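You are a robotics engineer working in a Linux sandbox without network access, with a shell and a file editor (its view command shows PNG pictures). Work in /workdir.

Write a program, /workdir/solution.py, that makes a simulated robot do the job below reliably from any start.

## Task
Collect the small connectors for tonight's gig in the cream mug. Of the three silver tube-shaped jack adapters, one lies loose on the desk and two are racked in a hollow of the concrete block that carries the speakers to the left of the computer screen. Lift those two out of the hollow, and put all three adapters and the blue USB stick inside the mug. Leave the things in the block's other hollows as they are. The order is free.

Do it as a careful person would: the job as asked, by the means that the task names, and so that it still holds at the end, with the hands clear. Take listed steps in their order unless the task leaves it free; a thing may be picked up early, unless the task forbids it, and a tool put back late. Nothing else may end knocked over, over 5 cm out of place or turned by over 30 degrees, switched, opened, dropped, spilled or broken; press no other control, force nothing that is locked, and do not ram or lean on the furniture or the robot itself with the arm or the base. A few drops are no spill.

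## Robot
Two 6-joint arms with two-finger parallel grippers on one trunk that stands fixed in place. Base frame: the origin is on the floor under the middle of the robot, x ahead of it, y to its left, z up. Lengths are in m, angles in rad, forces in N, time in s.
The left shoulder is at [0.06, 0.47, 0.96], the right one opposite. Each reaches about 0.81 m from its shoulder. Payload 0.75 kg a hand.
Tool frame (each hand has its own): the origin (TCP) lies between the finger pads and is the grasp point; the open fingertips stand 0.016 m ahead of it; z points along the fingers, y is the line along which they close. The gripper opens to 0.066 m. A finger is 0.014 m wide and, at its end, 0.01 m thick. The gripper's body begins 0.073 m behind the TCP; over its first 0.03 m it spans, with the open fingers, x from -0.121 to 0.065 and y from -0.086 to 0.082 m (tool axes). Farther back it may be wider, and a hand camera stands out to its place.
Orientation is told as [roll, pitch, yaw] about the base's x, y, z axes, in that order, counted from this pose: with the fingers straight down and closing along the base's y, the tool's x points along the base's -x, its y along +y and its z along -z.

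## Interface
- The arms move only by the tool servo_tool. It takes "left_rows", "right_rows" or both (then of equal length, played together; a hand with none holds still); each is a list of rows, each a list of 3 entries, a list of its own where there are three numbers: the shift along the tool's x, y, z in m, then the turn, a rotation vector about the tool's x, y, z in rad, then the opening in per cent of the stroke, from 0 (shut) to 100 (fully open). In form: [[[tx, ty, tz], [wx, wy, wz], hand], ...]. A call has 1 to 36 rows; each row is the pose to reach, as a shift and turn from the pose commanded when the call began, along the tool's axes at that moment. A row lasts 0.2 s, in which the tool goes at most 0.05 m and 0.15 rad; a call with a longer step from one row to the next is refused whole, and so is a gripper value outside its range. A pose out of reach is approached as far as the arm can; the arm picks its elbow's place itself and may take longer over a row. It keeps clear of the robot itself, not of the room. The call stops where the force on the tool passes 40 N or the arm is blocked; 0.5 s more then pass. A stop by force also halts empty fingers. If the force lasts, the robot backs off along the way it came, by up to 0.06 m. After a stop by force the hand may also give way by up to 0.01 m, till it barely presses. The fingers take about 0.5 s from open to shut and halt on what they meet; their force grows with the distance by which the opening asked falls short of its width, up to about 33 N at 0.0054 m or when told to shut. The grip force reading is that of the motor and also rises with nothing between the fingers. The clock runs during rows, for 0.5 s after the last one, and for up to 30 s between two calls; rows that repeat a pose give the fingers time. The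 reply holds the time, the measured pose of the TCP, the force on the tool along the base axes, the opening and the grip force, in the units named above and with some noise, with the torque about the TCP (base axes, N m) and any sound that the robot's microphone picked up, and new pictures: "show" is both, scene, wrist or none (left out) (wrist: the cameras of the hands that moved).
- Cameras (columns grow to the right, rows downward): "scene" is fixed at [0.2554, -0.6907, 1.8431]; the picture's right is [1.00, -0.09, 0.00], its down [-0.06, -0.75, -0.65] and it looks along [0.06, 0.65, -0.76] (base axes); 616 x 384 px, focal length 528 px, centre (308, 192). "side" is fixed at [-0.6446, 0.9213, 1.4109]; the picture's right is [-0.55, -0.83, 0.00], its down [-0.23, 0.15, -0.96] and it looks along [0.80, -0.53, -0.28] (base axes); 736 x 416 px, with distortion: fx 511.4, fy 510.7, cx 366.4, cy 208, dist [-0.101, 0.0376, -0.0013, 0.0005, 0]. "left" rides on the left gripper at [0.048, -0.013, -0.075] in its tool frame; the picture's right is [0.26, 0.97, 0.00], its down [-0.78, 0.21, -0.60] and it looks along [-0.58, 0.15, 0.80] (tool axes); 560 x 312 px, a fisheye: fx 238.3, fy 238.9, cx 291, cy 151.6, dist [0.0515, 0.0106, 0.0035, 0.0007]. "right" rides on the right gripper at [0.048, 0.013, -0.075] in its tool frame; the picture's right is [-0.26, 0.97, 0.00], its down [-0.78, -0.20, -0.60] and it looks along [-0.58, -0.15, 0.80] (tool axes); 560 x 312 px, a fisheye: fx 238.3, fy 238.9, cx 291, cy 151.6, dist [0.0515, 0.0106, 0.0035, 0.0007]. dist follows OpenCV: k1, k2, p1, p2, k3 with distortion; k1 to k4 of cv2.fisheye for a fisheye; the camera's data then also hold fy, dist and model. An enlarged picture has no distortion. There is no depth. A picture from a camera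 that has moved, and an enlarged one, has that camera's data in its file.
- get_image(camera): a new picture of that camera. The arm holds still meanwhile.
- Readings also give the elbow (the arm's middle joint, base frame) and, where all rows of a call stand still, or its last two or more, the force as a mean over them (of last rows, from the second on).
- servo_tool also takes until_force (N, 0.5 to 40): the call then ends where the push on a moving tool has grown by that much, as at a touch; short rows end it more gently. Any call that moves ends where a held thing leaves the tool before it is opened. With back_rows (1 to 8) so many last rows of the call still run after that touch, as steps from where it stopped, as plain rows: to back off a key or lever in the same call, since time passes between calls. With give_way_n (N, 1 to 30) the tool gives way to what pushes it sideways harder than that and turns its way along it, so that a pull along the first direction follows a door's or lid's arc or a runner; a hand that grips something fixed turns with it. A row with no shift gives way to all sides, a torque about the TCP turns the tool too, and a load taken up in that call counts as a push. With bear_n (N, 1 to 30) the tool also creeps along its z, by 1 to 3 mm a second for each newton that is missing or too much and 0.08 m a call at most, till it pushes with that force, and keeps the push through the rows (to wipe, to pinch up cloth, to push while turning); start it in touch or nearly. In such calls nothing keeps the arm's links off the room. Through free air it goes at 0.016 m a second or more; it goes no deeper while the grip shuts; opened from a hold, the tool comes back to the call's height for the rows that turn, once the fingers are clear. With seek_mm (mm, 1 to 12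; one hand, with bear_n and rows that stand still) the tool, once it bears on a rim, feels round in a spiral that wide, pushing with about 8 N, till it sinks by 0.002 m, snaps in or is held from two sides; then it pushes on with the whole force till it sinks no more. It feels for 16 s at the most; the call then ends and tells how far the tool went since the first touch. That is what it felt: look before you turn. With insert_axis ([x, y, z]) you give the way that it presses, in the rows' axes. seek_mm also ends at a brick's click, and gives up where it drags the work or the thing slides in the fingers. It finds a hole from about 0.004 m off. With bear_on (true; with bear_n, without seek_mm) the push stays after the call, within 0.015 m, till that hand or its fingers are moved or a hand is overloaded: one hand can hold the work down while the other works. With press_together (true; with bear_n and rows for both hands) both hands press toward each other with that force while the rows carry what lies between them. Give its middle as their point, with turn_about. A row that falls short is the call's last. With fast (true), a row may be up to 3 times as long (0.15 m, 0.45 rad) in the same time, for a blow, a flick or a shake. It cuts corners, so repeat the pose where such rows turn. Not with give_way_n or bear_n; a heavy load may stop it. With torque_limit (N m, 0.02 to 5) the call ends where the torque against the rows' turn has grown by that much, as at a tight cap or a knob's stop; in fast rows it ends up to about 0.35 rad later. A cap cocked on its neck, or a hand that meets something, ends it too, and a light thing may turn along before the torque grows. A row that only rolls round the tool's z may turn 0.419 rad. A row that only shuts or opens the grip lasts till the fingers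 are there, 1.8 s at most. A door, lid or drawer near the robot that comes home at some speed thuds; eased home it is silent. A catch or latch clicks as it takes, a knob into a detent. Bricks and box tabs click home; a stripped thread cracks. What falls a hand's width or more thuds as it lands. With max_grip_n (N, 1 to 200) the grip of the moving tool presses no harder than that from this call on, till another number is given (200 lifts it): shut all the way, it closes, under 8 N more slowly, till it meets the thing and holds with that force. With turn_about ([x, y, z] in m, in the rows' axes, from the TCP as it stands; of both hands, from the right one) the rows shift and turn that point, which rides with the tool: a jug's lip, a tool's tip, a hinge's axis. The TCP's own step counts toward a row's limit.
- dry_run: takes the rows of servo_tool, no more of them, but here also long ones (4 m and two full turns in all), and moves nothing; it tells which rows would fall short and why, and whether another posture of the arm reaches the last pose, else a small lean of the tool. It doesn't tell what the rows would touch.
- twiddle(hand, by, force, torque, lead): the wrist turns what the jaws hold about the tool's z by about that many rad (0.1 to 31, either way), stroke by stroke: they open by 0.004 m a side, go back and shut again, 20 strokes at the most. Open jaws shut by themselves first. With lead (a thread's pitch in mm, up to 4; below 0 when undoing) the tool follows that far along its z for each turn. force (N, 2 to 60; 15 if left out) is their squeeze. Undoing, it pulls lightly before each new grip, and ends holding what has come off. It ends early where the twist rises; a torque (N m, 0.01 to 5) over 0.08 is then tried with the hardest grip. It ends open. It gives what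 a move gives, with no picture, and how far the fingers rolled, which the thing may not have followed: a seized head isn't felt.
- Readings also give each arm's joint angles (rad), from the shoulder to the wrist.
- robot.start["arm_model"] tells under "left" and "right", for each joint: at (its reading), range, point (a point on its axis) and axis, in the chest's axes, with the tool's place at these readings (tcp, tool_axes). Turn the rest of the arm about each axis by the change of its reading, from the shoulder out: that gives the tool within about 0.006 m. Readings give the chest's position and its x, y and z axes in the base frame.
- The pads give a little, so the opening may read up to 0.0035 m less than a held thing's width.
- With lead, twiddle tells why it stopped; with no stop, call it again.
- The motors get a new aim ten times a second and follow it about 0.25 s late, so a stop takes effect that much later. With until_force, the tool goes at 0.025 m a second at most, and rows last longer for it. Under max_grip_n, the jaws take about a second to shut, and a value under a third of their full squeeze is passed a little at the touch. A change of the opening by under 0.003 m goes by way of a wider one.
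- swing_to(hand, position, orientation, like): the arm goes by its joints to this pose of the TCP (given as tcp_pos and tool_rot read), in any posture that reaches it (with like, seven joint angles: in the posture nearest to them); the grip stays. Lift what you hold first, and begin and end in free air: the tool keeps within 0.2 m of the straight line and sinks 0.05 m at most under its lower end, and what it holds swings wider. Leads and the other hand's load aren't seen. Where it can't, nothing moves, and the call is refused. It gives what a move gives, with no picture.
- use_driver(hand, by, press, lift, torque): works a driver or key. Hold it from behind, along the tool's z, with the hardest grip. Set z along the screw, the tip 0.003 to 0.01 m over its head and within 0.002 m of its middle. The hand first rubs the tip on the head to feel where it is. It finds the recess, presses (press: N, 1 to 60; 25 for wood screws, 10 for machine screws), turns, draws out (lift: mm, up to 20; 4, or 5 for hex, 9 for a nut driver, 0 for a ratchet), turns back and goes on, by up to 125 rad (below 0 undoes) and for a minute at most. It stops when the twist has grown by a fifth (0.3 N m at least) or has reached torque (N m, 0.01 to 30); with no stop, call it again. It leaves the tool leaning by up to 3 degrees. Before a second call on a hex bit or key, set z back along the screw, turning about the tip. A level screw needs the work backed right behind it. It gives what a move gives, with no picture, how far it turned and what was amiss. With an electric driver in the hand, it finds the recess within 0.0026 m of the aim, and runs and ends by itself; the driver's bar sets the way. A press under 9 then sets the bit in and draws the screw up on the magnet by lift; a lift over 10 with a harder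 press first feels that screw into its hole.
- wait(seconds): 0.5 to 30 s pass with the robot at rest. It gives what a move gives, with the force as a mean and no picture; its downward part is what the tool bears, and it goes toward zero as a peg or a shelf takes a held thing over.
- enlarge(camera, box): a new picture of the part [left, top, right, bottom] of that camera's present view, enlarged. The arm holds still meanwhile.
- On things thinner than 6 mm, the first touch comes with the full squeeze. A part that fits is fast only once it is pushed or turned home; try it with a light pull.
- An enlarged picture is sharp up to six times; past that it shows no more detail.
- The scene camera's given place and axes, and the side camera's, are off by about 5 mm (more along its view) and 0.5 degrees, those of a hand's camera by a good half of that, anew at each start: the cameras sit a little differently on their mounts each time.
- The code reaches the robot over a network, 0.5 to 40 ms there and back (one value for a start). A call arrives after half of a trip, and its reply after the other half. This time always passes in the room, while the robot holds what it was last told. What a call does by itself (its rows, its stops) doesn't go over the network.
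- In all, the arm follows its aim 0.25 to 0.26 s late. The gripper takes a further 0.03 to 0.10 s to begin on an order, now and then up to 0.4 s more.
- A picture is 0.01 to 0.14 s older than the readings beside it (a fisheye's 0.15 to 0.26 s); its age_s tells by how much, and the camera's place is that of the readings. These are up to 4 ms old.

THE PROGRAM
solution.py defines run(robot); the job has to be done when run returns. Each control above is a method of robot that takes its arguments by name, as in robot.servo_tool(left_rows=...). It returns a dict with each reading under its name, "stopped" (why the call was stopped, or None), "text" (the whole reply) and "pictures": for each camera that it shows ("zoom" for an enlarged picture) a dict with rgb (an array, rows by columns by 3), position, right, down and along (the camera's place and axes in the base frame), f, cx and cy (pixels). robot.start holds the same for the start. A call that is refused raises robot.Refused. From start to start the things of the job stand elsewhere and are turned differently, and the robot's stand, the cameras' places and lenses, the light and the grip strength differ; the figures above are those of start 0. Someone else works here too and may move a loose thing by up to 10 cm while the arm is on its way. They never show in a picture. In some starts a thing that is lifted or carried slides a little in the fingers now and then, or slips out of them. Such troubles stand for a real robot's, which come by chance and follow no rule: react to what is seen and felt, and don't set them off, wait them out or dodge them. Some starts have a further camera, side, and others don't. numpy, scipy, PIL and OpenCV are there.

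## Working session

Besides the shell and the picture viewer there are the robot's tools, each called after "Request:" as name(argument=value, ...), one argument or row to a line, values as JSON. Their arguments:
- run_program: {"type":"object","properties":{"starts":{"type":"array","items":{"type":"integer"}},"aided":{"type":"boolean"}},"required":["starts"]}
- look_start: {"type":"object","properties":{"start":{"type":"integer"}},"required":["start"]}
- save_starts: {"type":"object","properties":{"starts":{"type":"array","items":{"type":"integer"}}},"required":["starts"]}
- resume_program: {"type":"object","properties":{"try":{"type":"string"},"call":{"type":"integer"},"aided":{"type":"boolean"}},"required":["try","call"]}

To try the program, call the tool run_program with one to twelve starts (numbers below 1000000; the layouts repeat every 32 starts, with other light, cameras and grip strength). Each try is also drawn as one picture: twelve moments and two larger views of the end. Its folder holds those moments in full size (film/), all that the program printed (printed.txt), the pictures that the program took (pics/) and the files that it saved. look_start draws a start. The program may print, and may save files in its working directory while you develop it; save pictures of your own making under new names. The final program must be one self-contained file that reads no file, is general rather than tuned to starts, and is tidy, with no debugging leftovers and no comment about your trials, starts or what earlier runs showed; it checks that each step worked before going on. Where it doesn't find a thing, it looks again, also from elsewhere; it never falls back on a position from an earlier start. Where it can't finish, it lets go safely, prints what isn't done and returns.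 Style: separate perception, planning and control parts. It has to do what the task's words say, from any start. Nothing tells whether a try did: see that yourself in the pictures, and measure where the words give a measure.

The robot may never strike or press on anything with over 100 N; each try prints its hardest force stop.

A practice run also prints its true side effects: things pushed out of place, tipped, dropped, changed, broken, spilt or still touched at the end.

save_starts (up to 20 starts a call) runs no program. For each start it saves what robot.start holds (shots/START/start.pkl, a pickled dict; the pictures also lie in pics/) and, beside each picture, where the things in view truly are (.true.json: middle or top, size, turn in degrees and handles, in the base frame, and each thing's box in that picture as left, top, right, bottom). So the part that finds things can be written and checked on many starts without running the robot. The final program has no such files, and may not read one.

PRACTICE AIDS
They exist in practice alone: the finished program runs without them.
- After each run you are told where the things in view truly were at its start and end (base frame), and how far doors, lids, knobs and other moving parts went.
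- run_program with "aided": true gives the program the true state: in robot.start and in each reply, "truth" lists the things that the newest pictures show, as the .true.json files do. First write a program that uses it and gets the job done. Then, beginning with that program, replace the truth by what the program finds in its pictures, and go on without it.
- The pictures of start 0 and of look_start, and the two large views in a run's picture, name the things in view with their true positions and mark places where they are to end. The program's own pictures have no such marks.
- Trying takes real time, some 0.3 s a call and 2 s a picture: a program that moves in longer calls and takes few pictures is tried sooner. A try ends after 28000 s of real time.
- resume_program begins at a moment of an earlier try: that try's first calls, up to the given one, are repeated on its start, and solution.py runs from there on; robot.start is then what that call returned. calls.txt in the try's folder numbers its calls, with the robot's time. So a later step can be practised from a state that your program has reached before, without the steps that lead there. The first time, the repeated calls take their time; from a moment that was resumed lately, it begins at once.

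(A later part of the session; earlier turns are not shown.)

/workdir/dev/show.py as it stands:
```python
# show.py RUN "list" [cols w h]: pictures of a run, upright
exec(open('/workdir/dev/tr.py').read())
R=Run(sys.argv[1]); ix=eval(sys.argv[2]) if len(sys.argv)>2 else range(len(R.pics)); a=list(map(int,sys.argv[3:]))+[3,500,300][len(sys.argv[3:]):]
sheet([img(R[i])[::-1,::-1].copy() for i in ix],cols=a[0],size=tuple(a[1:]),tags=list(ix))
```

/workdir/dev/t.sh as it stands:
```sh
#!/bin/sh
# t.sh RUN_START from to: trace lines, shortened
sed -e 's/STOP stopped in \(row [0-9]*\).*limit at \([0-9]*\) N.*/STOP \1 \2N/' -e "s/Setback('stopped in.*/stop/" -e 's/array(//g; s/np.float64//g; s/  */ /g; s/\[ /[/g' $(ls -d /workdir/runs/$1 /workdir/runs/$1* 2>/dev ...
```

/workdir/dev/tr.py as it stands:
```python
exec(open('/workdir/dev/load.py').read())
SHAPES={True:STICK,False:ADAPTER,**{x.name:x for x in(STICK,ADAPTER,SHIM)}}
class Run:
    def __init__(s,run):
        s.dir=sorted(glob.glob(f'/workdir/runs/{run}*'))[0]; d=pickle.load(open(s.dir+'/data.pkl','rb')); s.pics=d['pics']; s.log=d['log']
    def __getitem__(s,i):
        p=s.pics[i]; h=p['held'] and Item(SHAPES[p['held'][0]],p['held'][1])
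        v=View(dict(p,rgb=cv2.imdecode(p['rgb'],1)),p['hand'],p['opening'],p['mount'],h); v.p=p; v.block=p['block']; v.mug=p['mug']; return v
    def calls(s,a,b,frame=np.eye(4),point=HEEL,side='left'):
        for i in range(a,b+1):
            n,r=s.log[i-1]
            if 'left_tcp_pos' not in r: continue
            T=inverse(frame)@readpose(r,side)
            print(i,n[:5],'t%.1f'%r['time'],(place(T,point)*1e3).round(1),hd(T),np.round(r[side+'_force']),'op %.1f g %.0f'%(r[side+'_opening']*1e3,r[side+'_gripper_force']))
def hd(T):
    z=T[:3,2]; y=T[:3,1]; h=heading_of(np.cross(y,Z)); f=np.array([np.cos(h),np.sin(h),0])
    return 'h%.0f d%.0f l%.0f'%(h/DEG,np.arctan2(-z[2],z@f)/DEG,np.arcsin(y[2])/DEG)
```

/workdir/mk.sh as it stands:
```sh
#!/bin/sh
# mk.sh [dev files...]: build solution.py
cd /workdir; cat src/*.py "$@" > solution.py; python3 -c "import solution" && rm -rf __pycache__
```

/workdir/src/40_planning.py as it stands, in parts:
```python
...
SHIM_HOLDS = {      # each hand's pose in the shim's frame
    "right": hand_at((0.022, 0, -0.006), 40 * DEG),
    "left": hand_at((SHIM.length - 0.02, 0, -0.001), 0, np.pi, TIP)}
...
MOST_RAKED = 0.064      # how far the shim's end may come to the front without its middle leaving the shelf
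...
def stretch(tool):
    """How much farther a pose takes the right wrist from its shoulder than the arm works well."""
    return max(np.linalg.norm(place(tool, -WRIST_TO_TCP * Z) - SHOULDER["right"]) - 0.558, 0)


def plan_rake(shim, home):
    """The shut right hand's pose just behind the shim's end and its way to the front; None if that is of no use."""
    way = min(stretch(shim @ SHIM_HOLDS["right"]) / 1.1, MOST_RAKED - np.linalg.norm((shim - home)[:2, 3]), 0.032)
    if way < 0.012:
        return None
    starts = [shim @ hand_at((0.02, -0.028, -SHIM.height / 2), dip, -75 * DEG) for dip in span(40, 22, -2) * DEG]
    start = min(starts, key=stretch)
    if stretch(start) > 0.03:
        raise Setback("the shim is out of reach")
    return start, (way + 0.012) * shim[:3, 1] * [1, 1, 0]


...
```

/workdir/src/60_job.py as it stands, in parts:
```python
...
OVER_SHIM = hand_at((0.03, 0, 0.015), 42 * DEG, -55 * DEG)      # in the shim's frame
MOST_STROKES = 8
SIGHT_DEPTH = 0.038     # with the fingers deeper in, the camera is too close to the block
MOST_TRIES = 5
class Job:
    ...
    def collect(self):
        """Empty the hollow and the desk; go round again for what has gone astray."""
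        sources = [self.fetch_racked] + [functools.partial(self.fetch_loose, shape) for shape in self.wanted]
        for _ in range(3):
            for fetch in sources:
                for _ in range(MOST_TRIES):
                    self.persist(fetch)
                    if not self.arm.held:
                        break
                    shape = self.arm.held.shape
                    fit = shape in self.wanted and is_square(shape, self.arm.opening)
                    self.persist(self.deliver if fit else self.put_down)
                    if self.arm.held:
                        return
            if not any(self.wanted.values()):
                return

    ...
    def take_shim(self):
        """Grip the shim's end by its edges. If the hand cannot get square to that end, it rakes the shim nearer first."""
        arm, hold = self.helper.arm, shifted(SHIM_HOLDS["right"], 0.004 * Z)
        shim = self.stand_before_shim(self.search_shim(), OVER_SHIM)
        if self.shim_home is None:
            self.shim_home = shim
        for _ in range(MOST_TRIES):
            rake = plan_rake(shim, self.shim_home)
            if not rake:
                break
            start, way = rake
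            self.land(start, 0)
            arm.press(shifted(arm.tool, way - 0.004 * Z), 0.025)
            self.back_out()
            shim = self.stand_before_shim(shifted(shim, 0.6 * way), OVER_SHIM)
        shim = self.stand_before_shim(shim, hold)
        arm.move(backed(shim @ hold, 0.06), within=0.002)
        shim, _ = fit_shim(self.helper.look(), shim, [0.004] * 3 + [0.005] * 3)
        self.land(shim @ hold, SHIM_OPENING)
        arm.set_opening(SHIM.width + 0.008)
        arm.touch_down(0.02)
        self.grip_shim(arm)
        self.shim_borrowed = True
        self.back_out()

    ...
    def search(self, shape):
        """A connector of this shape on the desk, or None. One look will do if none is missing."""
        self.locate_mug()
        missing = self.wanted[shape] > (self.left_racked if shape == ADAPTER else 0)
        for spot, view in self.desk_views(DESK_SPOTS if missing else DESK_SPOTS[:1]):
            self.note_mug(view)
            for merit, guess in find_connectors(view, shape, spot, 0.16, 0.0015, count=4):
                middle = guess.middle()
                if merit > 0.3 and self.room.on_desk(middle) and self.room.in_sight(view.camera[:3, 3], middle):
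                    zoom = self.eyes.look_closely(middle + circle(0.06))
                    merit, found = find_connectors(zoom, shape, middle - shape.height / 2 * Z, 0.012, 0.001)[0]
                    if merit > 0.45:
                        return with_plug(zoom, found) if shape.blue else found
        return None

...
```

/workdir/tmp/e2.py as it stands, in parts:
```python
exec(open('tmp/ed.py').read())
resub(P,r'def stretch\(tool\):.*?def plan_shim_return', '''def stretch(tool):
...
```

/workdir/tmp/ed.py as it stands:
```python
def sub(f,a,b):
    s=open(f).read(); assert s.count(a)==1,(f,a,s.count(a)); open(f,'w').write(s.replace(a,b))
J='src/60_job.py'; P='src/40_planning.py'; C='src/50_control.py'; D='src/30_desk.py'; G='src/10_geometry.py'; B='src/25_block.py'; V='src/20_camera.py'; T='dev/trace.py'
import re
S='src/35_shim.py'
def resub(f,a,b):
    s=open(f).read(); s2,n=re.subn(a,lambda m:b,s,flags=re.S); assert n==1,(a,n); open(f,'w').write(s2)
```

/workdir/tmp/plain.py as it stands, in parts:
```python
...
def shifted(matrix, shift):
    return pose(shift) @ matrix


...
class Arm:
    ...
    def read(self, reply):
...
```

Request:
resume_program(
  try="043_start213",
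  call=64,
  aided=true,
)

```text
start 213: the program ran to its end; ended at 1178 s after 586 calls; force stops 0; side effects: none; picture: runs/059_start213/film.png
truly, at the start (base frame, m): jack adapter middle [0.592, 0.283, 1.0], turned -58.0 degrees; mug middle [0.403, -0.078, 0.847], turned 169.0 degrees; jack adapter middle [0.614, 0.25, 1.0], turned -60.0 degrees; jack adapter middle [0.424, 0.13, 0.806], turned -90.0 degrees; usb stick middle [0.496, 0.07, 0.804], turned -90.0 degrees; ctrl key middle [0.39, -0.289, 0.807], slid to -0.0 (shut 0.0, open 0.002); fn key middle [0.389, -0.313, 0.807], slid to -0.0 (shut 0.0, open 0.002); shift key middle [0.408, -0.299, 0.809], slid to -0.0 (shut 0.0, open 0.002); alt key middle [0.389, -0.336, 0.807], slid to -0.0 (shut 0.0, open 0.002); caps key middle [0.426, -0.295, 0.81], slid to -0.0 (shut 0.0, open 0.002); z key middle [0.407, -0.329, 0.809], slid to -0.0 (shut 0.0, open 0.002); a key middle [0.425, -0.321, 0.81], slid to -0.0 (shut 0.0, open 0.002); x key middle [0.406, -0.348, 0.809], slid to -0.0 (shut 0.0, open 0.002); tab key middle [0.444, -0.293, 0.812], slid to -0.0 (shut 0.0, open 0.002); s key middle [0.425, -0.339, 0.81], slid to -0.0 (shut 0.0, open 0.002); q key middle [0.444, -0.316, 0.812], slid to -0.0 (shut 0.0, open 0.002)
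truly, at the end (base frame, m): mug middle [0.403, -0.078, 0.847], turned 169.0 degrees; jack adapter middle [0.408, -0.071, 0.831], turned -137.0 degrees; jack adapter middle [0.423, -0.085, 0.818], turned 7.0 degrees; usb stick middle [0.432, -0.075, 0.824], turned 31.0 degrees; recorder new button middle [0.51, 0.296, 0.875], slid to -0.0 (shut 0.0, open 0.002); recorder check button middle [0.514, 0.278, 0.875], slid to -0.0 (shut 0.0, open 0.002); recorder power button middle [0.506, 0.314, 0.875], slid to -0.0 (shut 0.0, open 0.002); recorder play button middle [0.518, 0.26, 0.875], slid to -0.0 (shut 0.0, open 0.002); recorder record button middle [0.522, 0.242, 0.875], slid to -0.0 (shut 0.0, open 0.002); portable recorder middle [0.538, 0.283, 0.848], turned -78.0 degrees; pocket tuner middle [0.661, 0.176, 1.013], turned -59.0 degrees; left key middle [0.383, -0.561, 0.807], slid to -0.0 (shut 0.0, open 0.002); ctrl key middle [0.384, -0.529, 0.807], slid to -0.0 (shut 0.0, open 0.002); down key middle [0.382, -0.58, 0.807], slid to -0.0 (shut 0.0, open 0.002); right key middle [0.382, -0.599, 0.807], slid to -0.0 (shut 0.0, open 0.002); pad 0 key middle [0.381, -0.631, 0.807], slid to -0.0 (shut 0.0, open 0.002)
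truly, parts that move: ctrl key slides from 0 (shut) to 2 (open) mm: -0 at the start, -0 to -0 on the way, -0 at the end; fn key slides from 0 (shut) to 2 (open) mm: -0 at the start, -0 to -0 on the way, -0 at the end; shift key slides from 0 (shut) to 2 (open) mm: -0 at the start, -0 to -0 on the way, -0 at the end; alt key slides from 0 (shut) to 2 (open) mm: -0 at the start, -0 to -0 on the way, -0 at the end; caps key slides from 0 (shut) to 2 (open) mm: -0 at the start, -0 to -0 on the way, -0 at the end; z key slides from 0 (shut) to 2 (open) mm: -0 at the start, -0 to -0 on the way, -0 at the end; a key slides from 0 (shut) to 2 (open) mm: -0 at the start, -0 to -0 on the way, -0 at the end; x key slides from 0 (shut) to 2 (open) mm: -0 at the start, -0 to -0 on the way, -0 at the end
043_start213:64:3
A jack adapter is in the mug.
Setback: the shim is not where it was
A jack adapter is in the mug.
A jack adapter is in the mug.
A USB stick is in the mug.
All four connectors are in the mug.
```

```bash
cd /workdir; dev/t.sh 059 0 9999 400 | sed 's/j\[[^]]* 8[0-9][0-9]\] y[-0-9]* t[0-9]* *//g; s/[mul]\[[^]]*\] y[-0-9]* t[0-9]* *//g' | grep -v "steer\|follow_shim\|plan_barrel\|find_mug\|sight_mug\|find_again\|look_into\|touch_down" | cut -c1-190 | sed -n 1,75p
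```

```text
2 fetch_racked
14 find_barrel_faces p6 0.72[1.7 19.3 6.7] 0.63[79.4 -31.4 5.6] 0.29[79. -26.6 7. ] j[592 283 1000] y-58 t90 j[685 272 1000] y-66 t90 2.6s
14 take_barrel
29 grip p9 op 11.6 held [5. -0. 3.3 -0.1 -107.8 -0.2] j[594 282 1000] y-62 t91 j[685 272 1000] y-66 t90 
29 deliver
33 plan_release p9 h-26 d50 l0 mid [5.9 -2.9 81.2] 0.6s
45 fetch_racked
57 find_barrel_faces p18 0.67[79.9 -31.4 5.6] 0.28[82.5 -26.8 7.2] 0.26[130.4 -13. 7. ] j[685 272 1000] y-66 t90 2.6s
61 take_shim
64 find_shim p19 [653.7 -267. 952.3] h83.3 p8.3 r0.4 0.96 3.3s
68 sight_shim p21 [643. -275.2 976.3] h76.1 p1.4 r0.8 | in hand [-45.3 71.3 65.5 3.7 -4. -48.1]
68 plan_rake p21 ('h1 d40 l2 0.000 way [-25.6 6.3 0. ]', 'hold 0.016') 0.0s
88 sight_shim p23 [654.2 -270.4 964.8] h81.3 p4.6 r-1.0 | in hand [-18.6 112. 110.1 0.8 5.7 -60. ]
88 plan_rake p23 ('h6 d38 l4 0.000 way [-37.6 5.8 -0. ]', 'hold 0.029') 0.0s
102 sight_shim p25 [642.4 -274. 975.3] h76.4 p1.4 r0.7 | in hand [-36.6 95.5 79.4 1. -1.5 -49.7]
102 plan_rake p25 ('h1 d40 l2 0.000 way [-25.5 6.1 0. ]', 'hold 0.016') 0.0s
121 sight_shim p27 [651.9 -270.2 966.3] h80.1 p3.8 r-0.8 | in hand [-23.5 108.2 107.8 1. 4.8 -58.5]
121 plan_rake p27 ('h5 d38 l3 0.000 way [-34.4 6. -0. ]', 'hold 0.025') 0.0s
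137 sight_shim p29 [648.1 -272.2 971.5] h78.5 p2.7 r-0.3 | in hand [-33.2 101.2 87.7 1.1 1. -53.4]
137 plan_rake p29 ('h3 d39 l2 0.000 way [-30.5 6.2 -0. ]', 'hold 0.021') 0.0s
156 sight_shim p31 [656.5 -270. 964.7] h81.3 p4.7 r-1.8 | in hand [-23.9 110. 106.4 1. 4.3 -57.6]
160 EXC in sight_shim Setback('the shim is not where it was')
160 take_shim
163 find_shim p34 [652.7 -266.5 953.6] h82.8 p7.8 r0.1 0.96 3.3s
167 sight_shim p36 [642. -275. 976.] h76.0 p1.4 r0.9 | in hand [-37.4 73.3 70.3 3.6 -4.1 -47.7]
167 plan_rake p36 ('h1 d40 l2 0.000 way [-24.7 6.1 0. ]', 'hold 0.015') 0.0s
185 sight_shim p38 [640.6 -272. 973.7] h77.0 p1.6 r1.6 | in hand [-28.7 99.6 95.4 0.4 2. -55.6]
185 plan_rake p38 ('h2 d41 l2 0.000 way [-26.4 6.1 0. ]', 'hold 0.017') 0.0s
199 sight_shim p40 [650.2 -270.7 967.2] h79.8 p3.7 r-0.3 | in hand [-20.8 107.9 105.5 1.4 4.4 -57.6]
199 plan_rake p40 ('h5 d39 l3 0.000 way [-33.4 6. -0. ]', 'hold 0.024') 0.0s
214 sight_shim p42 [646.6 -272.5 972. ] h77.9 p2.4 r-0.0 | in hand [-32.4 99.7 89.8 1.4 0.5 -53.1]
214 plan_rake p42 ('h3 d39 l2 0.000 way [-29. 6.2 -0. ]', 'hold 0.019') 0.0s
231 sight_shim p44 [655.5 -269.9 965.2] h81.2 p4.5 r-1.5 | in hand [-24.2 110.6 105.6 0.9 4.7 -58.2]
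231 plan_rake p44 ('h6 d37 l4 0.000 way [-37.4 5.9 -0. ]', 'hold 0.028') 0.0s
246 sight_shim p46 [644.7 -272.3 973.1] h77.1 p2.2 r-0.1 | in hand [-37. 97.3 83. 0.7 -0.6 -50.6]
250 sight_shim p48 [634.9 -257.7 976.8] h75.4 p2.3 r-0.7 | in hand [-98.3 -15.9 74.2 0.3 0.5 1.7]
267 grip_shim p49 op 16.6 j[685 272 1000] y-66 t90 w[643 -214 974] y-105 t2 
269 pass_shim
276 sight_shim p51 [313.1 -94.8 1078.3] h88.2 p6.2 r3.0 | in hand [97.9 -14.5 20. -2.4 0.5 1.9]
280 sight_shim p53 [314.4 -96.8 1081.5] h88.1 p6.1 r3.8 | in hand [37.1 0. -2.4 -0.5 0. 0.2]
283 sight_shim p55 [315.9 -100. 1083.5] h88.3 p5.6 r4.5 | in hand [2.2 3. -2.2 -0.9 -0.4 -0.5]
289 grip_shim p55 op 16.5 j[685 272 1000] y-66 t90 w[328 -27 1097] y-89 t5
291 pull_forward
303 find_barrel_faces p62 0.67[78.7 -31.3 5.5] 0.25[103. -29.6 7. ] 0.19[49.6 -27. 6. ] j[685 272 1000] y-66 t90 w[493 209 1044] y28 t20 2.6s
304 sight_held_shim p63 [-1.8 0.3 125.7 127.5 -0.3 -126.9]
304 plan_stroke p63 [('h-6 d11 l0', [110.9, -29. , 18.1]), 'slope 10.8'), ('h-6 d14 l0', [111. , -29. , 8.1]), 'slope 13.8'), ('h-6 d14 l0', [38.4, -29. , 6.1]), 'slope 13.8')] 1.2s
339 find_barrel_faces p75 0.56[10.2 -31.3 6.4] 0.22[39.2 -32.8 7. ] 0.17[41.8 -27.5 5.9] j[624 239 1000] y-66 t90 w[496 208 1047] y28 t18 2.4s
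340 sight_held_shim p76 [-5.5 0.4 125.5 129.3 -0.3 -124.9]
340 plan_stroke p76 [('h0 d22 l0', [42.8, -29. , 18.1]), 'slope 20.0'), ('h0 d22 l0', [42.8, -29. , 8.1]), 'slope 20.0'), ('h0 d22 l0', [22. , -29. , 6.1]), 'slope 20.0')] 1.3s
368 find_barrel_faces p86 0.55[-3.8 -33.3 6.5] 0.24[30. -31.5 6. ] 0.17[67.2 4.9 5.9] j[612 232 1000] y-64 t90 w[496 209 1046] y28 t18 2.2s
368 pass_shim
378 sight_shim p88 [343.3 -49.7 1111.4] h91.1 p6.9 r0.4 | in hand [-73.9 15.7 36.6 -0.1 0.8 -1.3]
382 sight_shim p90 [342.8 -47.7 1109.6] h91.1 p7.1 r-0.4 | in hand [-27.9 -1.1 24. 1. 0.2 -0.1]
387 sight_shim p92 [342.9 -49.2 1108.5] h91.2 p6.8 r-2.0 | in hand [2.4 0.1 2.2 1.8 -0.3 -0.3]
389 grip_shim p92 op 16.9 j[612 232 1000] y-64 t90 w[340 6 1112] y-89 t6
391 lay_shim_back
391 plan_shim_return p92 [635.8 -275. 976.4] h72.1 p1.3 r0.9 0.0s
420 find_barrel_faces p99 0.60[-5.5 -32.8 6.7] 0.28[134.3 -6.9 6.9] 0.28[136. 10. 6.9] j[612 232 1000] y-64 t90 3.1s
420 take_barrel
435 grip p102 op 11.7 held [1.8 -0. 9.4 -0.1 -90. -0.1] j[612 232 1000] y-66 t90 
435 deliver
437 plan_release p102 h-37 d50 l0 mid [8. -6.1 70.7] 0.7s
447 fetch_racked
459 find_barrel_faces p111 0.29[101.5 -18.9 6.4] 0.26[90.8 -25.5 7. ] 0.25[120.8 -11.6 7. ] 2.8s
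459 fetch_loose jack adapter
459 search jack adapter
463 find_connectors p112 0.29[424.9 135.4 811.7] h180 3.8s
466 find_connectors p113 0.41[496.5 353.9 811.7] h10 0.25[558. 370.4 811.7] h10 0.25[438. 142.4 811.7] h0 3.6s
469 find_connectors p114 0.29[603.4 192.3 811.7] h120 0.18[502.9 255.3 811.7] h-90 3.6s
472 find_connectors p115 3.6s
475 find_connectors p116 0.30[667.8 -140.7 810.5] h160 3.7s
478 find_connectors p117 0.61[426.4 135.4 810.5] h0 3.2s
479 find_connectors p118 0.60[423.4 136.4 810.5] h0 1.4s
479 plan_desk_grasp p118 h180 d105 l0 tip [11. -0. -3.8] op 30 gap 57 0.0s
509 grip p123 op 11.8 held [-12.9 0. 8.9 -178.5 0. -23.5] 
```

```bash
cd /workdir && dev/t.sh 058 0 9999 400 | sed 's/j\[[^]]* 8[0-9][0-9]\] y[-0-9]* t[0-9]* *//g; s/[mul]\[[^]]*\] y[-0-9]* t[0-9]* *//g' | grep "shim\|stroke\|faces\|rake" | grep -v "follow_shim" | cut -c1-170 | sed -n 1,40p
```

```text
14 find_barrel_faces p6 0.74[82.9 -2.5 6. ] 0.74[2.1 19.5 6.7] 0.30[82.2 2.1 7. ] j[642 333 1000] y-58 t90 j[722 352 1000] y-56 t90 3.7s
55 find_barrel_faces p17 0.74[82.4 -2.4 5.5] 0.30[72.5 -8.5 6.5] 0.28[80. 3. 6.9] j[722 352 1000] y-56 t90 2.7s
58 take_shim
61 find_shim p18 [713. -228.1 947.6] h87.4 p4.2 r0.2 0.94 3.4s
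65 sight_shim p20 [688.8 -219.9 960.3] h80.6 p-1.6 r-1.7 | in hand [-51.5 51.9 81.7 5. -2.7 -48. ]
65 plan_rake p20 ('h6 d33 l-2 0.000 way [-43.4 7.1 -0. ]', 'hold 0.072') 0.0s
78 sight_shim p22 [673.4 -220.5 960.8] h76.6 p-0.6 r-2.4 | in hand [-30.2 92.9 97.3 0.9 3. -50.8]
78 plan_rake p22 ('h2 d36 l-1 0.000 way [-42.8 10.1 -0. ]', 'hold 0.046') 0.0s
95 sight_shim p24 [657.1 -218.3 965.4] h71.7 p-1.8 r-1.7 | in hand [-37.7 94. 88.1 0.8 0.2 -50.3]
95 plan_rake p24 ('h-3 d37 l-2 0.000 way [-33.9 11.2 -0. ]', 'hold 0.026') 0.0s
110 sight_shim p26 [649.6 -218.5 968.2] h69.4 p-1.7 r-1.4 | in hand [-31.7 99.1 92.2 0.2 1.4 -52.8]
110 plan_rake p26 ('h-6 d37 l-2 0.000 way [-24.8 9.3 -0. ]', 'hold 0.016') 0.0s
125 sight_shim p28 [647.2 -219.4 970.1] h68.6 p-2.2 r-0.8 | in hand [-29.1 100.3 94.1 0.6 1.4 -53.8]
125 plan_rake p28 ('h-6 d38 l-2 0.000 way [-23.3 9.1 -0. ]', 'hold 0.014') 0.0s
141 sight_shim p30 [645.8 -220. 971.4] h68.1 p-2.5 r-0.6 | in hand [-28.6 99.4 97.1 0.6 1.1 -54.3]
145 sight_shim p32 [635.2 -203.4 958.4] h68.3 p-1.1 r-1.0 | in hand [-96.1 -15. 88.8 0. 1.4 -0.1]
160 grip_shim p33 op 17.3 j[722 352 1000] y-56 t90 w[668 -158 974] y-115 t0 
162 pass_shim
169 sight_shim p35 [322.8 -84.5 1096.1] h85.9 p5.2 r0.3 | in hand [84.6 -0.6 3.9 0.2 -0.7 4. ]
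172 sight_shim p37 [322.8 -82.7 1095.9] h85.8 p5.2 r0.6 | in hand [34. -1.2 1. -0.3 0.1 0.2]
176 sight_shim p39 [323.9 -83.2 1097.3] h85.9 p5.0 r0.9 | in hand [0.2 0.5 -0.2 -1.1 -0.2 0.1]
182 grip_shim p39 op 17.0 j[722 352 1000] y-56 t90 w[334 -16 1105] y-93 t5
196 find_barrel_faces p46 0.57[81.9 -2.6 5.4] 0.23[108. -0.2 6.9] 0.20[56. -6.5 6.1] j[722 352 1000] y-56 t90 w[547 261 1038] y28 t24 2.2s
197 sight_held_shim p47 [10.3 0.4 125.4 -121. 0. 133.2]
197 plan_stroke p47 [('h0 d5 l0', [114.2, -2.6, 18.1]), 'slope 10.5'), ('h0 d8 l0', [114.2, -2.6, 8.1]), 'slope 13.5'), ('h0 d8 l0', [38.3, -2.6, 6.1]), 'slope 13.5')] 1.
236 find_barrel_faces p60 0.65[35.8 1.9 6.3] 0.31[62.7 3.1 5.8] 0.24[9.8 -1.7 6.9] j[680 333 1000] y-60 t90 w[547 260 1037] y28 t24 2.6s
236 pass_shim
245 sight_shim p62 [338.8 -63.7 1092.5] h94.7 p4.2 r-1.5 | in hand [-59.2 13.1 51. 1.4 -1.7 -4.8]
249 sight_shim p64 [338.3 -63.2 1094.7] h94.9 p4.4 r-1.4 | in hand [-27.1 0.8 21.1 -0.3 0. -0.1]
253 sight_shim p66 [338.5 -65.2 1097.3] h95.0 p4.2 r-1.5 | in hand [1.5 0.7 -3.9 0.4 0. -0.1]
257 grip_shim p66 op 16.6 j[680 333 1000] y-60 t90 w[339 -3 1107] y-88 t6
259 lay_shim_back
259 plan_shim_return p66 [653.6 -218. 959.5] h60.6 p-1.0 r-2.1 0.0s
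283 find_barrel_faces p73 0.75[35.7 1.8 6.5] 0.31[130.1 -0.2 6.2] 0.30[127.8 -13.6 6.1] j[680 333 1000] y-60 t90 2.5s
328 find_barrel_faces p84 0.27[132.6 -21.9 7. ] 0.26[131.7 0.6 7.1] 0.25[133.9 -14.5 7.1] 1.8s
```

```bash
cd /workdir && python3 dev/show.py 059 "112,115,117,118" 2 560 312; for r in 043 045 058; do for d in runs/${r}_*; do echo $(basename $d) $(grep -A3 "search jack" $d/trace.txt | grep -m1 find_connectors | sed 's/  */ /g' | cut -c1-100); done; done; ls -la --time-style=full-iso runs/058_start226/{calls.txt,film.png} runs/059_start213/{calls.txt,film.png}; tail -1 runs/059_start213/printed.txt
```

```text
043_start208 129 find_connectors p39 0.84[517.5 476.7 807.5] h0 0.25[688.5 496.2 807.5] h-90 4.0s
043_start210 134 find_connectors p41 0.83[472.8 168.3 804. ] h0 2.8s
043_start212 127 find_connectors p38 0.82[575.4 233.4 806.4] h0 4.4s
043_start213 168 find_connectors p55 0.32[420.4 135.5 812.2] h180 4.3s
043_start214 121 find_connectors p38 0.70[515.3 182.4 805.9] h0 4.3s
043_start217 382 find_connectors p121 0.54[521.7 140. 804.8] h0 3.3s
043_start219 126 find_connectors p39 0.73[467.8 180.1 803.4] h0 0.29[644.8 276.1 803.4] h-70 4.4s
043_start225 137 find_connectors p39 0.67[522.6 142.1 808.1] h10 0.49[461.1 41.6 808.1] h-20 0.33[615.6 -99.4 808
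045_start226 152 find_connectors p51 0.67[473.3 187.2 809.9] h0 0.43[405.8 61.2 809.9] h-10 0.21[477.8 97.2 809.9
045_start228 115 find_connectors p36 0.77[477.6 134.3 807.6] h0 0.17[531.6 -11.2 807.6] h-60 3.3s
045_start230 137 find_connectors p50 0.79[527.7 145.8 813.3] h0 0.36[599.7 -91.2 813.3] h100 0.28[413.7 -32.7 813
045_start232 120 find_connectors p37 0.62[424.1 80.9 810.1] h0 3.1s
045_start233 138 find_connectors p44 0.81[524.1 183.8 811.9] h0 3.6s
045_start241 128 find_connectors p39 0.70[478.6 121.8 810.4] h0 0.48[387.1 28.8 810.4] h120 3.4s
045_start257 129 find_connectors p39 0.49[523. 138.1 808.4] h0 0.17[ 614.5 -103.4 808.4] h80 3.3s
045_start289 118 find_connectors p37 0.66[515.4 142. 809.1] h0 0.29[464.4 50.5 809.1] h30 0.25[615.9 -99.5 809.1]
058_start226 333 find_connectors p85 0.71[478.7 186. 808.9] h0 0.49[402.2 58.5 808.9] h-30 0.24[477.2 94.5 808.9]
-rw-r--r-- 1 agent agent   10517 1970-01-01 00:00:00.000000000 +0000 runs/058_start226/calls.txt
-rw-r--r-- 1 agent agent 1539027 1970-01-01 00:00:00.000000000 +0000 runs/058_start226/film.png
-rw-r--r-- 1 agent agent   14635 1970-01-01 00:00:00.000000000 +0000 runs/059_start213/calls.txt
-rw-r--r-- 1 agent agent 1664555 1970-01-01 00:00:00.000000000 +0000 runs/059_start213/film.png
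All four connectors are in the mug.
```

View /workdir/tmp/z.png

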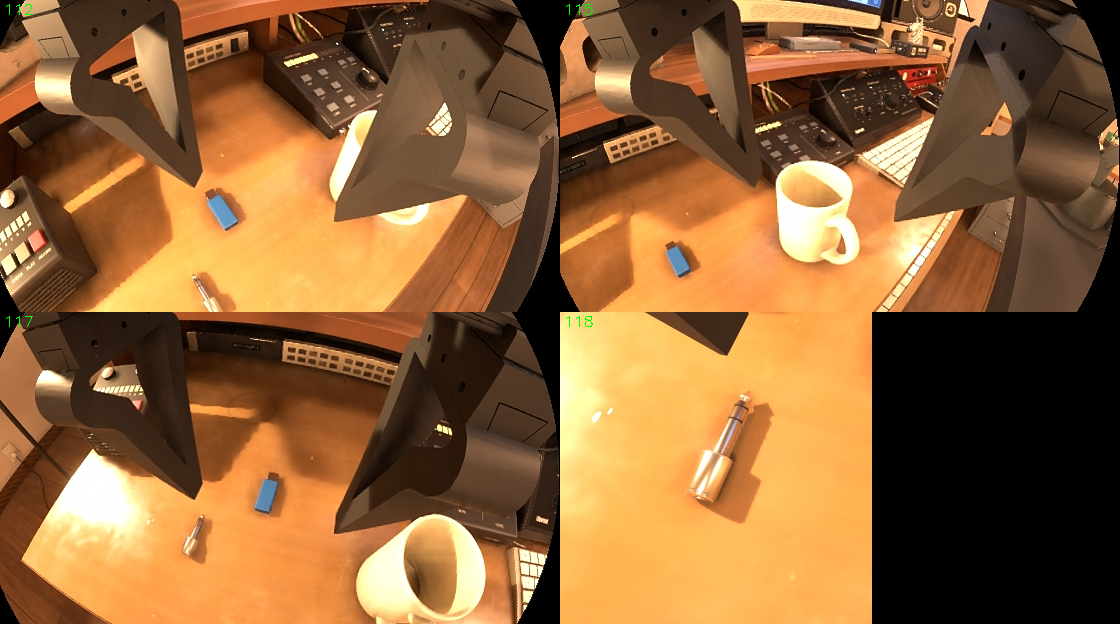

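```bash
cd /workdir && cat > tmp/e3.py <<'EOF'
exec(open('tmp/ed.py').read())
sub(P,'''    way = min(stretch(shim @ SHIM_HOLDS["right"]) / 1.1, MOST_RAKED - np.linalg.norm((shim - home)[:2, 3]), 0.032)
    if way < 0.012:
        return None
''','''    way = min(MOST_RAKED - np.linalg.norm((shim - home)[:2, 3]), 0.032)
    if way < 0.015 or stretch(shim @ SHIM_HOLDS["right"]) < 0.028:
        return None
''')
sub(J,'''        for _ in range(MOST_TRIES):
            rake =''','''        for _ in range(MOST_RAKES):
            rake =''')
sub(J,'''MOST_STROKES = 8
''','''MOST_RAKES = 4
MOST_STROKES = 8
''')
sub(J,'''shifted(shim, 0.6 * way)''','''shifted(shim, 0.5 * way)''')
sub(J,'''                if merit > 0.3 and self.room.on_desk''','''                if merit > 0.24 and self.room.on_desk''')
sub(J,'''                    if merit > 0.45:
                        return with_plug''','''                    if merit > 0.48:
                        return with_plug''')
EOF
python3 tmp/e3.py
./mk.sh; awk 'length>120' src/*.py | wc -l
```

```text
11
```

Request:
run_program(
  starts=[290,291,292,293],
)

```text
start 290: the program ran to its end; ended at 368 s after 198 calls; force stops 0; side effects: none; picture: runs/060_start290/film.png
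truly, at the start (base frame, m): jack adapter middle [0.642, 0.333, 1.0], turned -58.0 degrees; mug middle [0.426, 0.073, 0.847], turned 24.0 degrees; jack adapter middle [0.664, 0.3, 1.0], turned -60.0 degrees; jack adapter middle [0.474, 0.18, 0.806], turned -90.0 degrees; usb stick middle [0.546, 0.12, 0.804], turned -90.0 degrees; floor lamp switch middle [0.585, 0.98, 0.991], turned to 24.0 degrees (shut 0.0, open 24.0); ctrl key middle [0.44, -0.239, 0.807], slid to -0.0 (shut 0.0, open 0.002); piano f 2 key middle [0.391, -0.069, 0.73], turned to -0.0 degrees (shut 0.0, open 3.0); piano e 2 key middle [0.392, -0.046, 0.73], turned to -0.0 degrees (shut 0.0, open 3.0); piano g 2 key middle [0.392, -0.092, 0.73], turned to -0.0 degrees (shut 0.0, open 3.0); piano d 2 key middle [0.393, -0.022, 0.731], turned to -0.0 degrees (shut 0.0, open 3.0); shift key middle [0.458, -0.249, 0.809], slid to -0.0 (shut 0.0, open 0.002); piano a 2 key middle [0.392, -0.117, 0.73], turned to -0.0 degrees (shut 0.0, open 3.0); piano c 2 key middle [0.392, 0.002, 0.73], turned to -0.0 degrees (shut 0.0, open 3.0); piano b 2 key middle [0.391, -0.14, 0.73], turned to -0.0 degrees (shut 0.0, open 3.0); caps key middle [0.476, -0.245, 0.81], slid to -0.0 (shut 0.0, open 0.002)
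truly, at the end (base frame, m): jack adapter middle [0.424, 0.053, 0.813], turned -49.0 degrees; mug middle [0.426, 0.073, 0.847], turned 24.0 degrees; jack adapter middle [0.416, 0.063, 0.812], turned 131.0 degrees; jack adapter middle [0.415, 0.083, 0.814], turned -108.0 degrees; usb stick middle [0.413, 0.07, 0.82], turned -101.0 degrees; recorder play button middle [0.568, 0.31, 0.875], slid to -0.0 (shut 0.0, open 0.002); recorder record button middle [0.572, 0.292, 0.875], slid to -0.0 (shut 0.0, open 0.002); recorder check button middle [0.564, 0.328, 0.875], slid to -0.0 (shut 0.0, open 0.002); recorder new button middle [0.56, 0.346, 0.875], slid to -0.0 (shut 0.0, open 0.002); recorder power button middle [0.556, 0.364, 0.875], slid to -0.0 (shut 0.0, open 0.002); portable recorder middle [0.588, 0.333, 0.848], turned -78.0 degrees; pocket tuner middle [0.711, 0.226, 1.013], turned -59.0 degrees; right key middle [0.432, -0.549, 0.807], slid to -0.0 (shut 0.0, open 0.002); pad 0 key middle [0.431, -0.581, 0.807], slid to -0.0 (shut 0.0, open 0.002); down key middle [0.432, -0.53, 0.807], slid to -0.0 (shut 0.0, open 0.002); left key middle [0.433, -0.511, 0.807], slid to -0.0 (shut 0.0, open 0.002)
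truly, parts that move: floor lamp switch turns from 0 (shut) to 24 (open) degrees: 24 at the start, 24 to 24 on the way, 24 at the end; ctrl key slides from 0 (shut) to 2 (open) mm: -0 at the start, -0 to -0 on the way, -0 at the end; piano f 2 key turns from 0 (shut) to 3 (open) degrees: -0 at the start, -0 to -0 on the way, -0 at the end; piano e 2 key turns from 0 (shut) to 3 (open) degrees: -0 at the start, -0 to -0 on the way, -0 at the end; piano g 2 key turns from 0 (shut) to 3 (open) degrees: -0 at the start, -0 to -0 on the way, -0 at the end; piano d 2 key turns from 0 (shut) to 3 (open) degrees: -0 at the start, -0 to -0 on the way, -0 at the end; shift key slides from 0 (shut) to 2 (open) mm: -0 at the start, -0 to -0 on the way, -0 at the end; piano a 2 key turns from 0 (shut) to 3 (open) degrees: -0 at the start, -0 to -0 on the way, -0 at the end
A jack adapter is in the mug.
A jack adapter is in the mug.
A jack adapter is in the mug.
A USB stick is in the mug.
All four connectors are in the mug.

start 291: the program ran to its end; ended at 790 s after 447 calls; force stops 0; side effects: none; picture: runs/060_start291/film.png
truly, at the start (base frame, m): jack adapter middle [0.642, 0.283, 1.0], turned -58.0 degrees; mug middle [0.461, -0.057, 0.847], turned 33.0 degrees; jack adapter middle [0.664, 0.25, 1.0], turned -60.0 degrees; jack adapter middle [0.474, 0.13, 0.806], turned -90.0 degrees; usb stick middle [0.546, 0.07, 0.804], turned -90.0 degrees; ctrl key middle [0.44, -0.289, 0.807], slid to -0.0 (shut 0.0, open 0.002); shift key middle [0.458, -0.299, 0.809], slid to -0.0 (shut 0.0, open 0.002); fn key middle [0.439, -0.313, 0.807], slid to -0.0 (shut 0.0, open 0.002); caps key middle [0.476, -0.295, 0.81], slid to -0.0 (shut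 0.0, open 0.002); alt key middle [0.439, -0.336, 0.807], slid to -0.0 (shut 0.0, open 0.002); tab key middle [0.494, -0.293, 0.812], slid to -0.0 (shut 0.0, open 0.002); z key middle [0.457, -0.329, 0.809], slid to -0.0 (shut 0.0, open 0.002); a key middle [0.475, -0.321, 0.81], slid to -0.0 (shut 0.0, open 0.002); interface mute button middle [0.574, -0.165, 0.836], slid to -0.0 (shut 0.0, open 0.002); piano g 2 key middle [0.392, -0.143, 0.73], turned to -0.0 degrees (shut 0.0, open 3.0); piano a 2 key middle [0.392, -0.167, 0.73], turned to -0.0 degrees (shut 0.0, open 3.0)
truly, at the end (base frame, m): jack adapter middle [0.436, -0.068, 0.812], turned -24.0 degrees; mug middle [0.461, -0.057, 0.847], turned 33.0 degrees; jack adapter middle [0.439, -0.042, 0.831], turned -73.0 degrees; usb stick middle [0.452, -0.071, 0.823], turned 28.0 degrees; recorder power button middle [0.556, 0.314, 0.875], slid to -0.0 (shut 0.0, open 0.002); recorder new button middle [0.56, 0.296, 0.875], slid to -0.0 (shut 0.0, open 0.002); recorder check button middle [0.564, 0.278, 0.875], slid to -0.0 (shut 0.0, open 0.002); recorder play button middle [0.568, 0.26, 0.875], slid to -0.0 (shut 0.0, open 0.002); recorder record button middle [0.572, 0.242, 0.875], slid to -0.0 (shut 0.0, open 0.002); portable recorder middle [0.588, 0.283, 0.848], turned -78.0 degrees; pocket tuner middle [0.711, 0.176, 1.013], turned -59.0 degrees; left key middle [0.433, -0.561, 0.807], slid to -0.0 (shut 0.0, open 0.002); down key middle [0.432, -0.58, 0.807], slid to -0.0 (shut 0.0, open 0.002); ctrl key middle [0.433, -0.529, 0.807], slid to -0.0 (shut 0.0, open 0.002); right key middle [0.432, -0.599, 0.807], slid to -0.0 (shut 0.0, open 0.002); menu key middle [0.434, -0.499, 0.807], slid to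 -0.0 (shut 0.0, open 0.002)
truly, parts that move: ctrl key slides from 0 (shut) to 2 (open) mm: -0 at the start, -0 to -0 on the way, -0 at the end; shift key slides from 0 (shut) to 2 (open) mm: -0 at the start, -0 to -0 on the way, -0 at the end; fn key slides from 0 (shut) to 2 (open) mm: -0 at the start, -0 to -0 on the way, -0 at the end; caps key slides from 0 (shut) to 2 (open) mm: -0 at the start, -0 to -0 on the way, -0 at the end; alt key slides from 0 (shut) to 2 (open) mm: -0 at the start, -0 to -0 on the way, -0 at the end; tab key slides from 0 (shut) to 2 (open) mm: -0 at the start, -0 to -0 on the way, -0 at the end; z key slides from 0 (shut) to 2 (open) mm: -0 at the start, -0 to -0 on the way, -0 at the end; a key slides from 0 (shut) to 2 (open) mm: -0 at the start, -0 to -0 on the way, -0 at the end
A jack adapter is in the mug.
Setback: the fingers did not get the shim
A jack adapter is in the mug.
A jack adapter is in the mug.
A USB stick is in the mug.
All four connectors are in the mug.

start 292: the program ran to its end; ended at 391 s after 211 calls; force stops 0; side effects: none; picture: runs/060_start292/film.png
truly, at the start (base frame, m): jack adapter middle [0.642, 0.283, 1.0], turned -58.0 degrees; mug middle [0.446, 0.039, 0.847], turned 91.0 degrees; jack adapter middle [0.474, 0.13, 0.806], turned -90.0 degrees; usb stick middle [0.546, 0.07, 0.804], turned -90.0 degrees; floor lamp switch middle [0.585, 0.93, 0.991], turned to 24.0 degrees (shut 0.0, open 24.0); piano e 2 key middle [0.392, -0.097, 0.73], turned to -0.0 degrees (shut 0.0, open 3.0); piano d 2 key middle [0.393, -0.072, 0.731], turned to -0.0 degrees (shut 0.0, open 3.0); piano f 2 key middle [0.391, -0.119, 0.73], turned to -0.0 degrees (shut 0.0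, open 3.0); piano c 2 key middle [0.392, -0.048, 0.73], turned to -0.0 degrees (shut 0.0, open 3.0); piano g 2 key middle [0.392, -0.143, 0.73], turned to -0.0 degrees (shut 0.0, open 3.0); ctrl key middle [0.44, -0.289, 0.807], slid to -0.0 (shut 0.0, open 0.002); piano a 2 key middle [0.392, -0.167, 0.73], turned to -0.0 degrees (shut 0.0, open 3.0); piano b 2 key middle [0.391, -0.191, 0.73], turned to -0.0 degrees (shut 0.0, open 3.0); interface link button middle [0.575, -0.129, 0.836], slid to -0.0 (shut 0.0, open 0.002); shift key middle [0.458, -0.299, 0.809], slid to -0.0 (shut 0.0, open 0.002); fn key middle [0.439, -0.313, 0.807], slid to -0.0 (shut 0.0, open 0.002)
truly, at the end (base frame, m): jack adapter middle [0.457, 0.035, 0.813], turned 57.0 degrees; mug middle [0.446, 0.039, 0.847], turned 91.0 degrees; jack adapter middle [0.444, 0.031, 0.813], turned 58.0 degrees; usb stick middle [0.454, 0.021, 0.823], turned -3.0 degrees; recorder new button middle [0.56, 0.296, 0.875], slid to -0.0 (shut 0.0, open 0.002); recorder power button middle [0.556, 0.314, 0.875], slid to -0.0 (shut 0.0, open 0.002); recorder check button middle [0.564, 0.278, 0.875], slid to -0.0 (shut 0.0, open 0.002); recorder play button middle [0.568, 0.26, 0.875], slid to -0.0 (shut 0.0, open 0.002); recorder record button middle [0.572, 0.242, 0.875], slid to -0.0 (shut 0.0, open 0.002); portable recorder middle [0.588, 0.283, 0.848], turned -78.0 degrees; pocket tuner middle [0.711, 0.176, 1.013], turned -59.0 degrees; left key middle [0.433, -0.561, 0.807], slid to -0.0 (shut 0.0, open 0.002); ctrl key middle [0.433, -0.529, 0.807], slid to -0.0 (shut 0.0, open 0.002); down key middle [0.432, -0.58, 0.807], slid to -0.0 (shut 0.0, open 0.002); right key middle [0.432, -0.599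, 0.807], slid to -0.0 (shut 0.0, open 0.002); menu key middle [0.434, -0.499, 0.807], slid to -0.0 (shut 0.0, open 0.002)
truly, parts that move: floor lamp switch turns from 0 (shut) to 24 (open) degrees: 24 at the start, 24 to 24 on the way, 24 at the end; piano e 2 key turns from 0 (shut) to 3 (open) degrees: -0 at the start, -0 to -0 on the way, -0 at the end; piano d 2 key turns from 0 (shut) to 3 (open) degrees: -0 at the start, -0 to -0 on the way, -0 at the end; piano f 2 key turns from 0 (shut) to 3 (open) degrees: -0 at the start, -0 to -0 on the way, -0 at the end; piano c 2 key turns from 0 (shut) to 3 (open) degrees: -0 at the start, -0 to -0 on the way, -0 at the end; piano g 2 key turns from 0 (shut) to 3 (open) degrees: -0 at the start, -0 to -0 on the way, -0 at the end; ctrl key slides from 0 (shut) to 2 (open) mm: -0 at the start, -0 to -0 on the way, -0 at the end; piano a 2 key turns from 0 (shut) to 3 (open) degrees: -0 at the start, -0 to -0 on the way, -0 at the end
A jack adapter is in the mug.
A jack adapter is in the mug.
A jack adapter is in the mug.
A USB stick is in the mug.
All four connectors are in the mug.

start 293: the program ran to its end; ended at 368 s after 203 calls; force stops 0; side effects: none; picture: runs/060_start293/film.png
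truly, at the start (base frame, m): jack adapter middle [0.592, 0.333, 1.0], turned -58.0 degrees; mug middle [0.397, -0.054, 0.847], turned -154.0 degrees; jack adapter middle [0.614, 0.3, 1.0], turned -60.0 degrees; jack adapter middle [0.424, 0.18, 0.806], turned -90.0 degrees; usb stick middle [0.496, 0.12, 0.804], turned -90.0 degrees; ctrl key middle [0.39, -0.239, 0.807], slid to -0.0 (shut 0.0, open 0.002); shift key middle [0.408, -0.249, 0.809], slid to -0.0 (shut 0.0, open 0.002); fn key middle [0.389, -0.263, 0.807], slid to -0.0 (shut 0.0, open 0.002); caps key middle [0.426, -0.245, 0.81], slid to -0.0 (shut 0.0, open 0.002); alt key middle [0.389, -0.286, 0.807], slid to -0.0 (shut 0.0, open 0.002); tab key middle [0.444, -0.243, 0.812], slid to -0.0 (shut 0.0, open 0.002); z key middle [0.407, -0.279, 0.809], slid to -0.0 (shut 0.0, open 0.002); a key middle [0.425, -0.271, 0.81], slid to -0.0 (shut 0.0, open 0.002); tick key middle [0.462, -0.239, 0.814], slid to -0.0 (shut 0.0, open 0.002); q key middle [0.444, -0.266, 0.812], slid to -0.0 (shut 0.0, open 0.002); x key middle [0.406, -0.298, 0.809], slid to -0.0 (shut 0.0, open 0.002)
truly, at the end (base frame, m): jack adapter middle [0.421, -0.05, 0.812], turned 40.0 degrees; mug middle [0.397, -0.054, 0.847], turned -154.0 degrees; jack adapter middle [0.397, -0.051, 0.812], turned -159.0 degrees; jack adapter middle [0.424, -0.05, 0.823], turned -10.0 degrees; usb stick middle [0.412, -0.05, 0.829], turned -144.0 degrees; recorder record button middle [0.522, 0.292, 0.875], slid to -0.0 (shut 0.0, open 0.002); recorder play button middle [0.518, 0.31, 0.875], slid to -0.0 (shut 0.0, open 0.002); recorder check button middle [0.514, 0.328, 0.875], slid to -0.0 (shut 0.0, open 0.002); recorder new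 button middle [0.51, 0.346, 0.875], slid to -0.0 (shut 0.0, open 0.002); recorder power button middle [0.506, 0.364, 0.875], slid to -0.0 (shut 0.0, open 0.002); portable recorder middle [0.538, 0.333, 0.848], turned -78.0 degrees; pocket tuner middle [0.661, 0.226, 1.013], turned -59.0 degrees; right key middle [0.382, -0.549, 0.807], slid to -0.0 (shut 0.0, open 0.002); pad 0 key middle [0.381, -0.581, 0.807], slid to -0.0 (shut 0.0, open 0.002); down key middle [0.382, -0.53, 0.807], slid to -0.0 (shut 0.0, open 0.002); left key middle [0.383, -0.511, 0.807], slid to -0.0 (shut 0.0, open 0.002)
truly, parts that move: ctrl key slides from 0 (shut) to 2 (open) mm: -0 at the start, -0 to -0 on the way, -0 at the end; shift key slides from 0 (shut) to 2 (open) mm: -0 at the start, -0 to -0 on the way, -0 at the end; fn key slides from 0 (shut) to 2 (open) mm: -0 at the start, -0 to -0 on the way, -0 at the end; caps key slides from 0 (shut) to 2 (open) mm: -0 at the start, -0 to -0 on the way, -0 at the end; alt key slides from 0 (shut) to 2 (open) mm: -0 at the start, -0 to -0 on the way, -0 at the end; tab key slides from 0 (shut) to 2 (open) mm: -0 at the start, -0 to -0 on the way, -0 at the end; z key slides from 0 (shut) to 2 (open) mm: -0 at the start, -0 to -0 on the way, -0 at the end; a key slides from 0 (shut) to 2 (open) mm: -0 at the start, -0 to -0 on the way, -0 at the end
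A jack adapter is in the mug.
A jack adapter is in the mug.
A jack adapter is in the mug.
A USB stick is in the mug.
All four connectors are in the mug.
```

View /workdir/runs/060_start291/film.png

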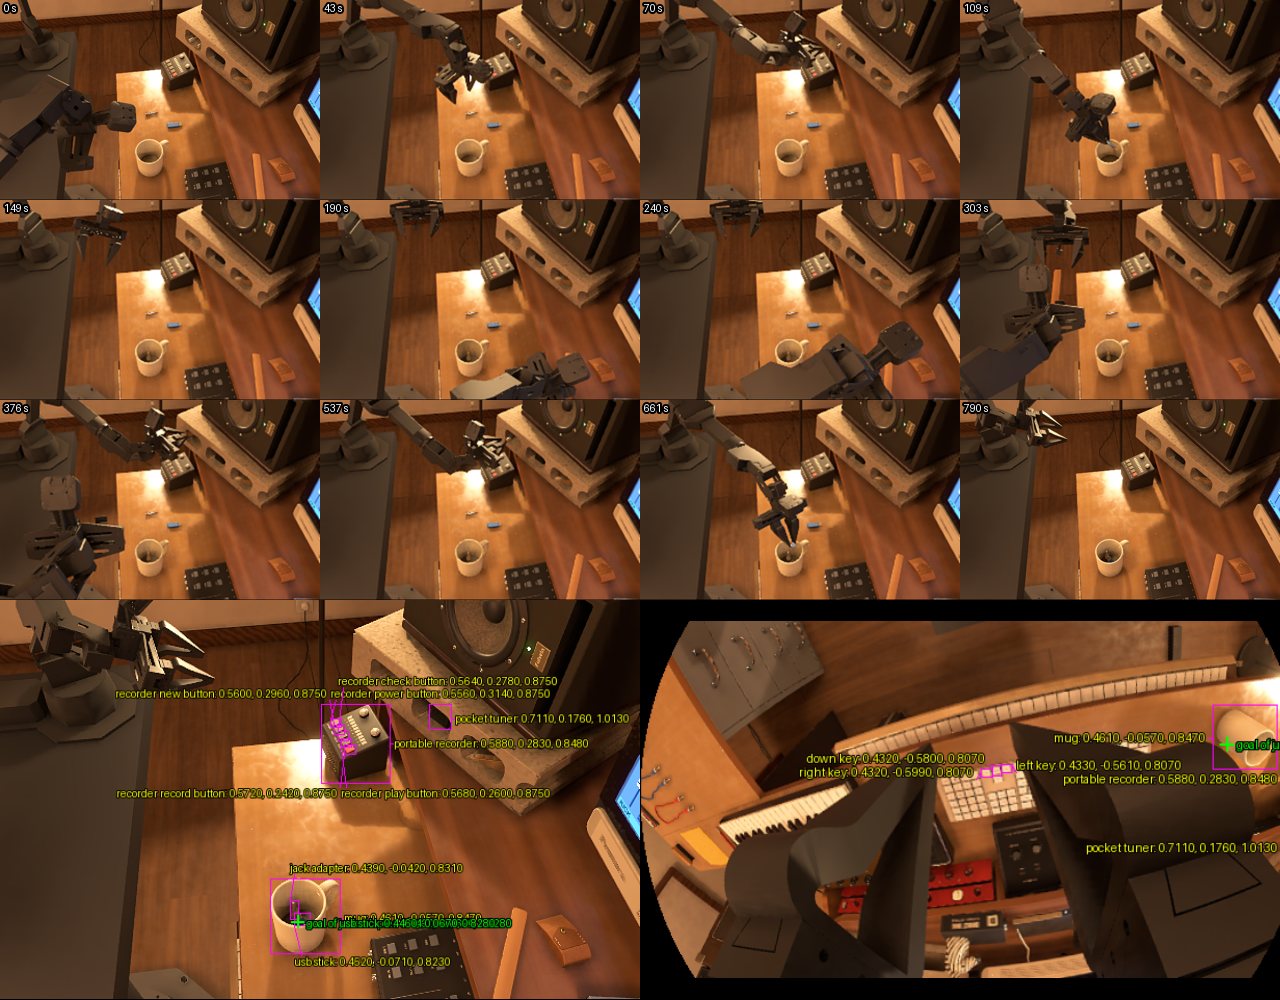

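```bash
cd /workdir && ls runs/060_start291 runs/060_start291/film; ls runs/060_start291/pics | wc -l; ls runs/060_start291/pics | tail -4; cp solution.py tmp/solution_baseline1.py; df -h . | tail -1
```

```text
runs/060_start291:
calls.txt
film
film.png
pics
printed.txt
solution.py

runs/060_start291/film:
00_0s.png
01_43s.png
02_70s.png
03_109s.png
04_149s.png
05_190s.png
06_240s.png
07_303s.png
08_376s.png
09_537s.png
10_661s.png
11_790s.png
250
480_left.json
480_left.png
493_left.json
493_left.png
/dev/vda        252G  3.9G   78G   5% /
```

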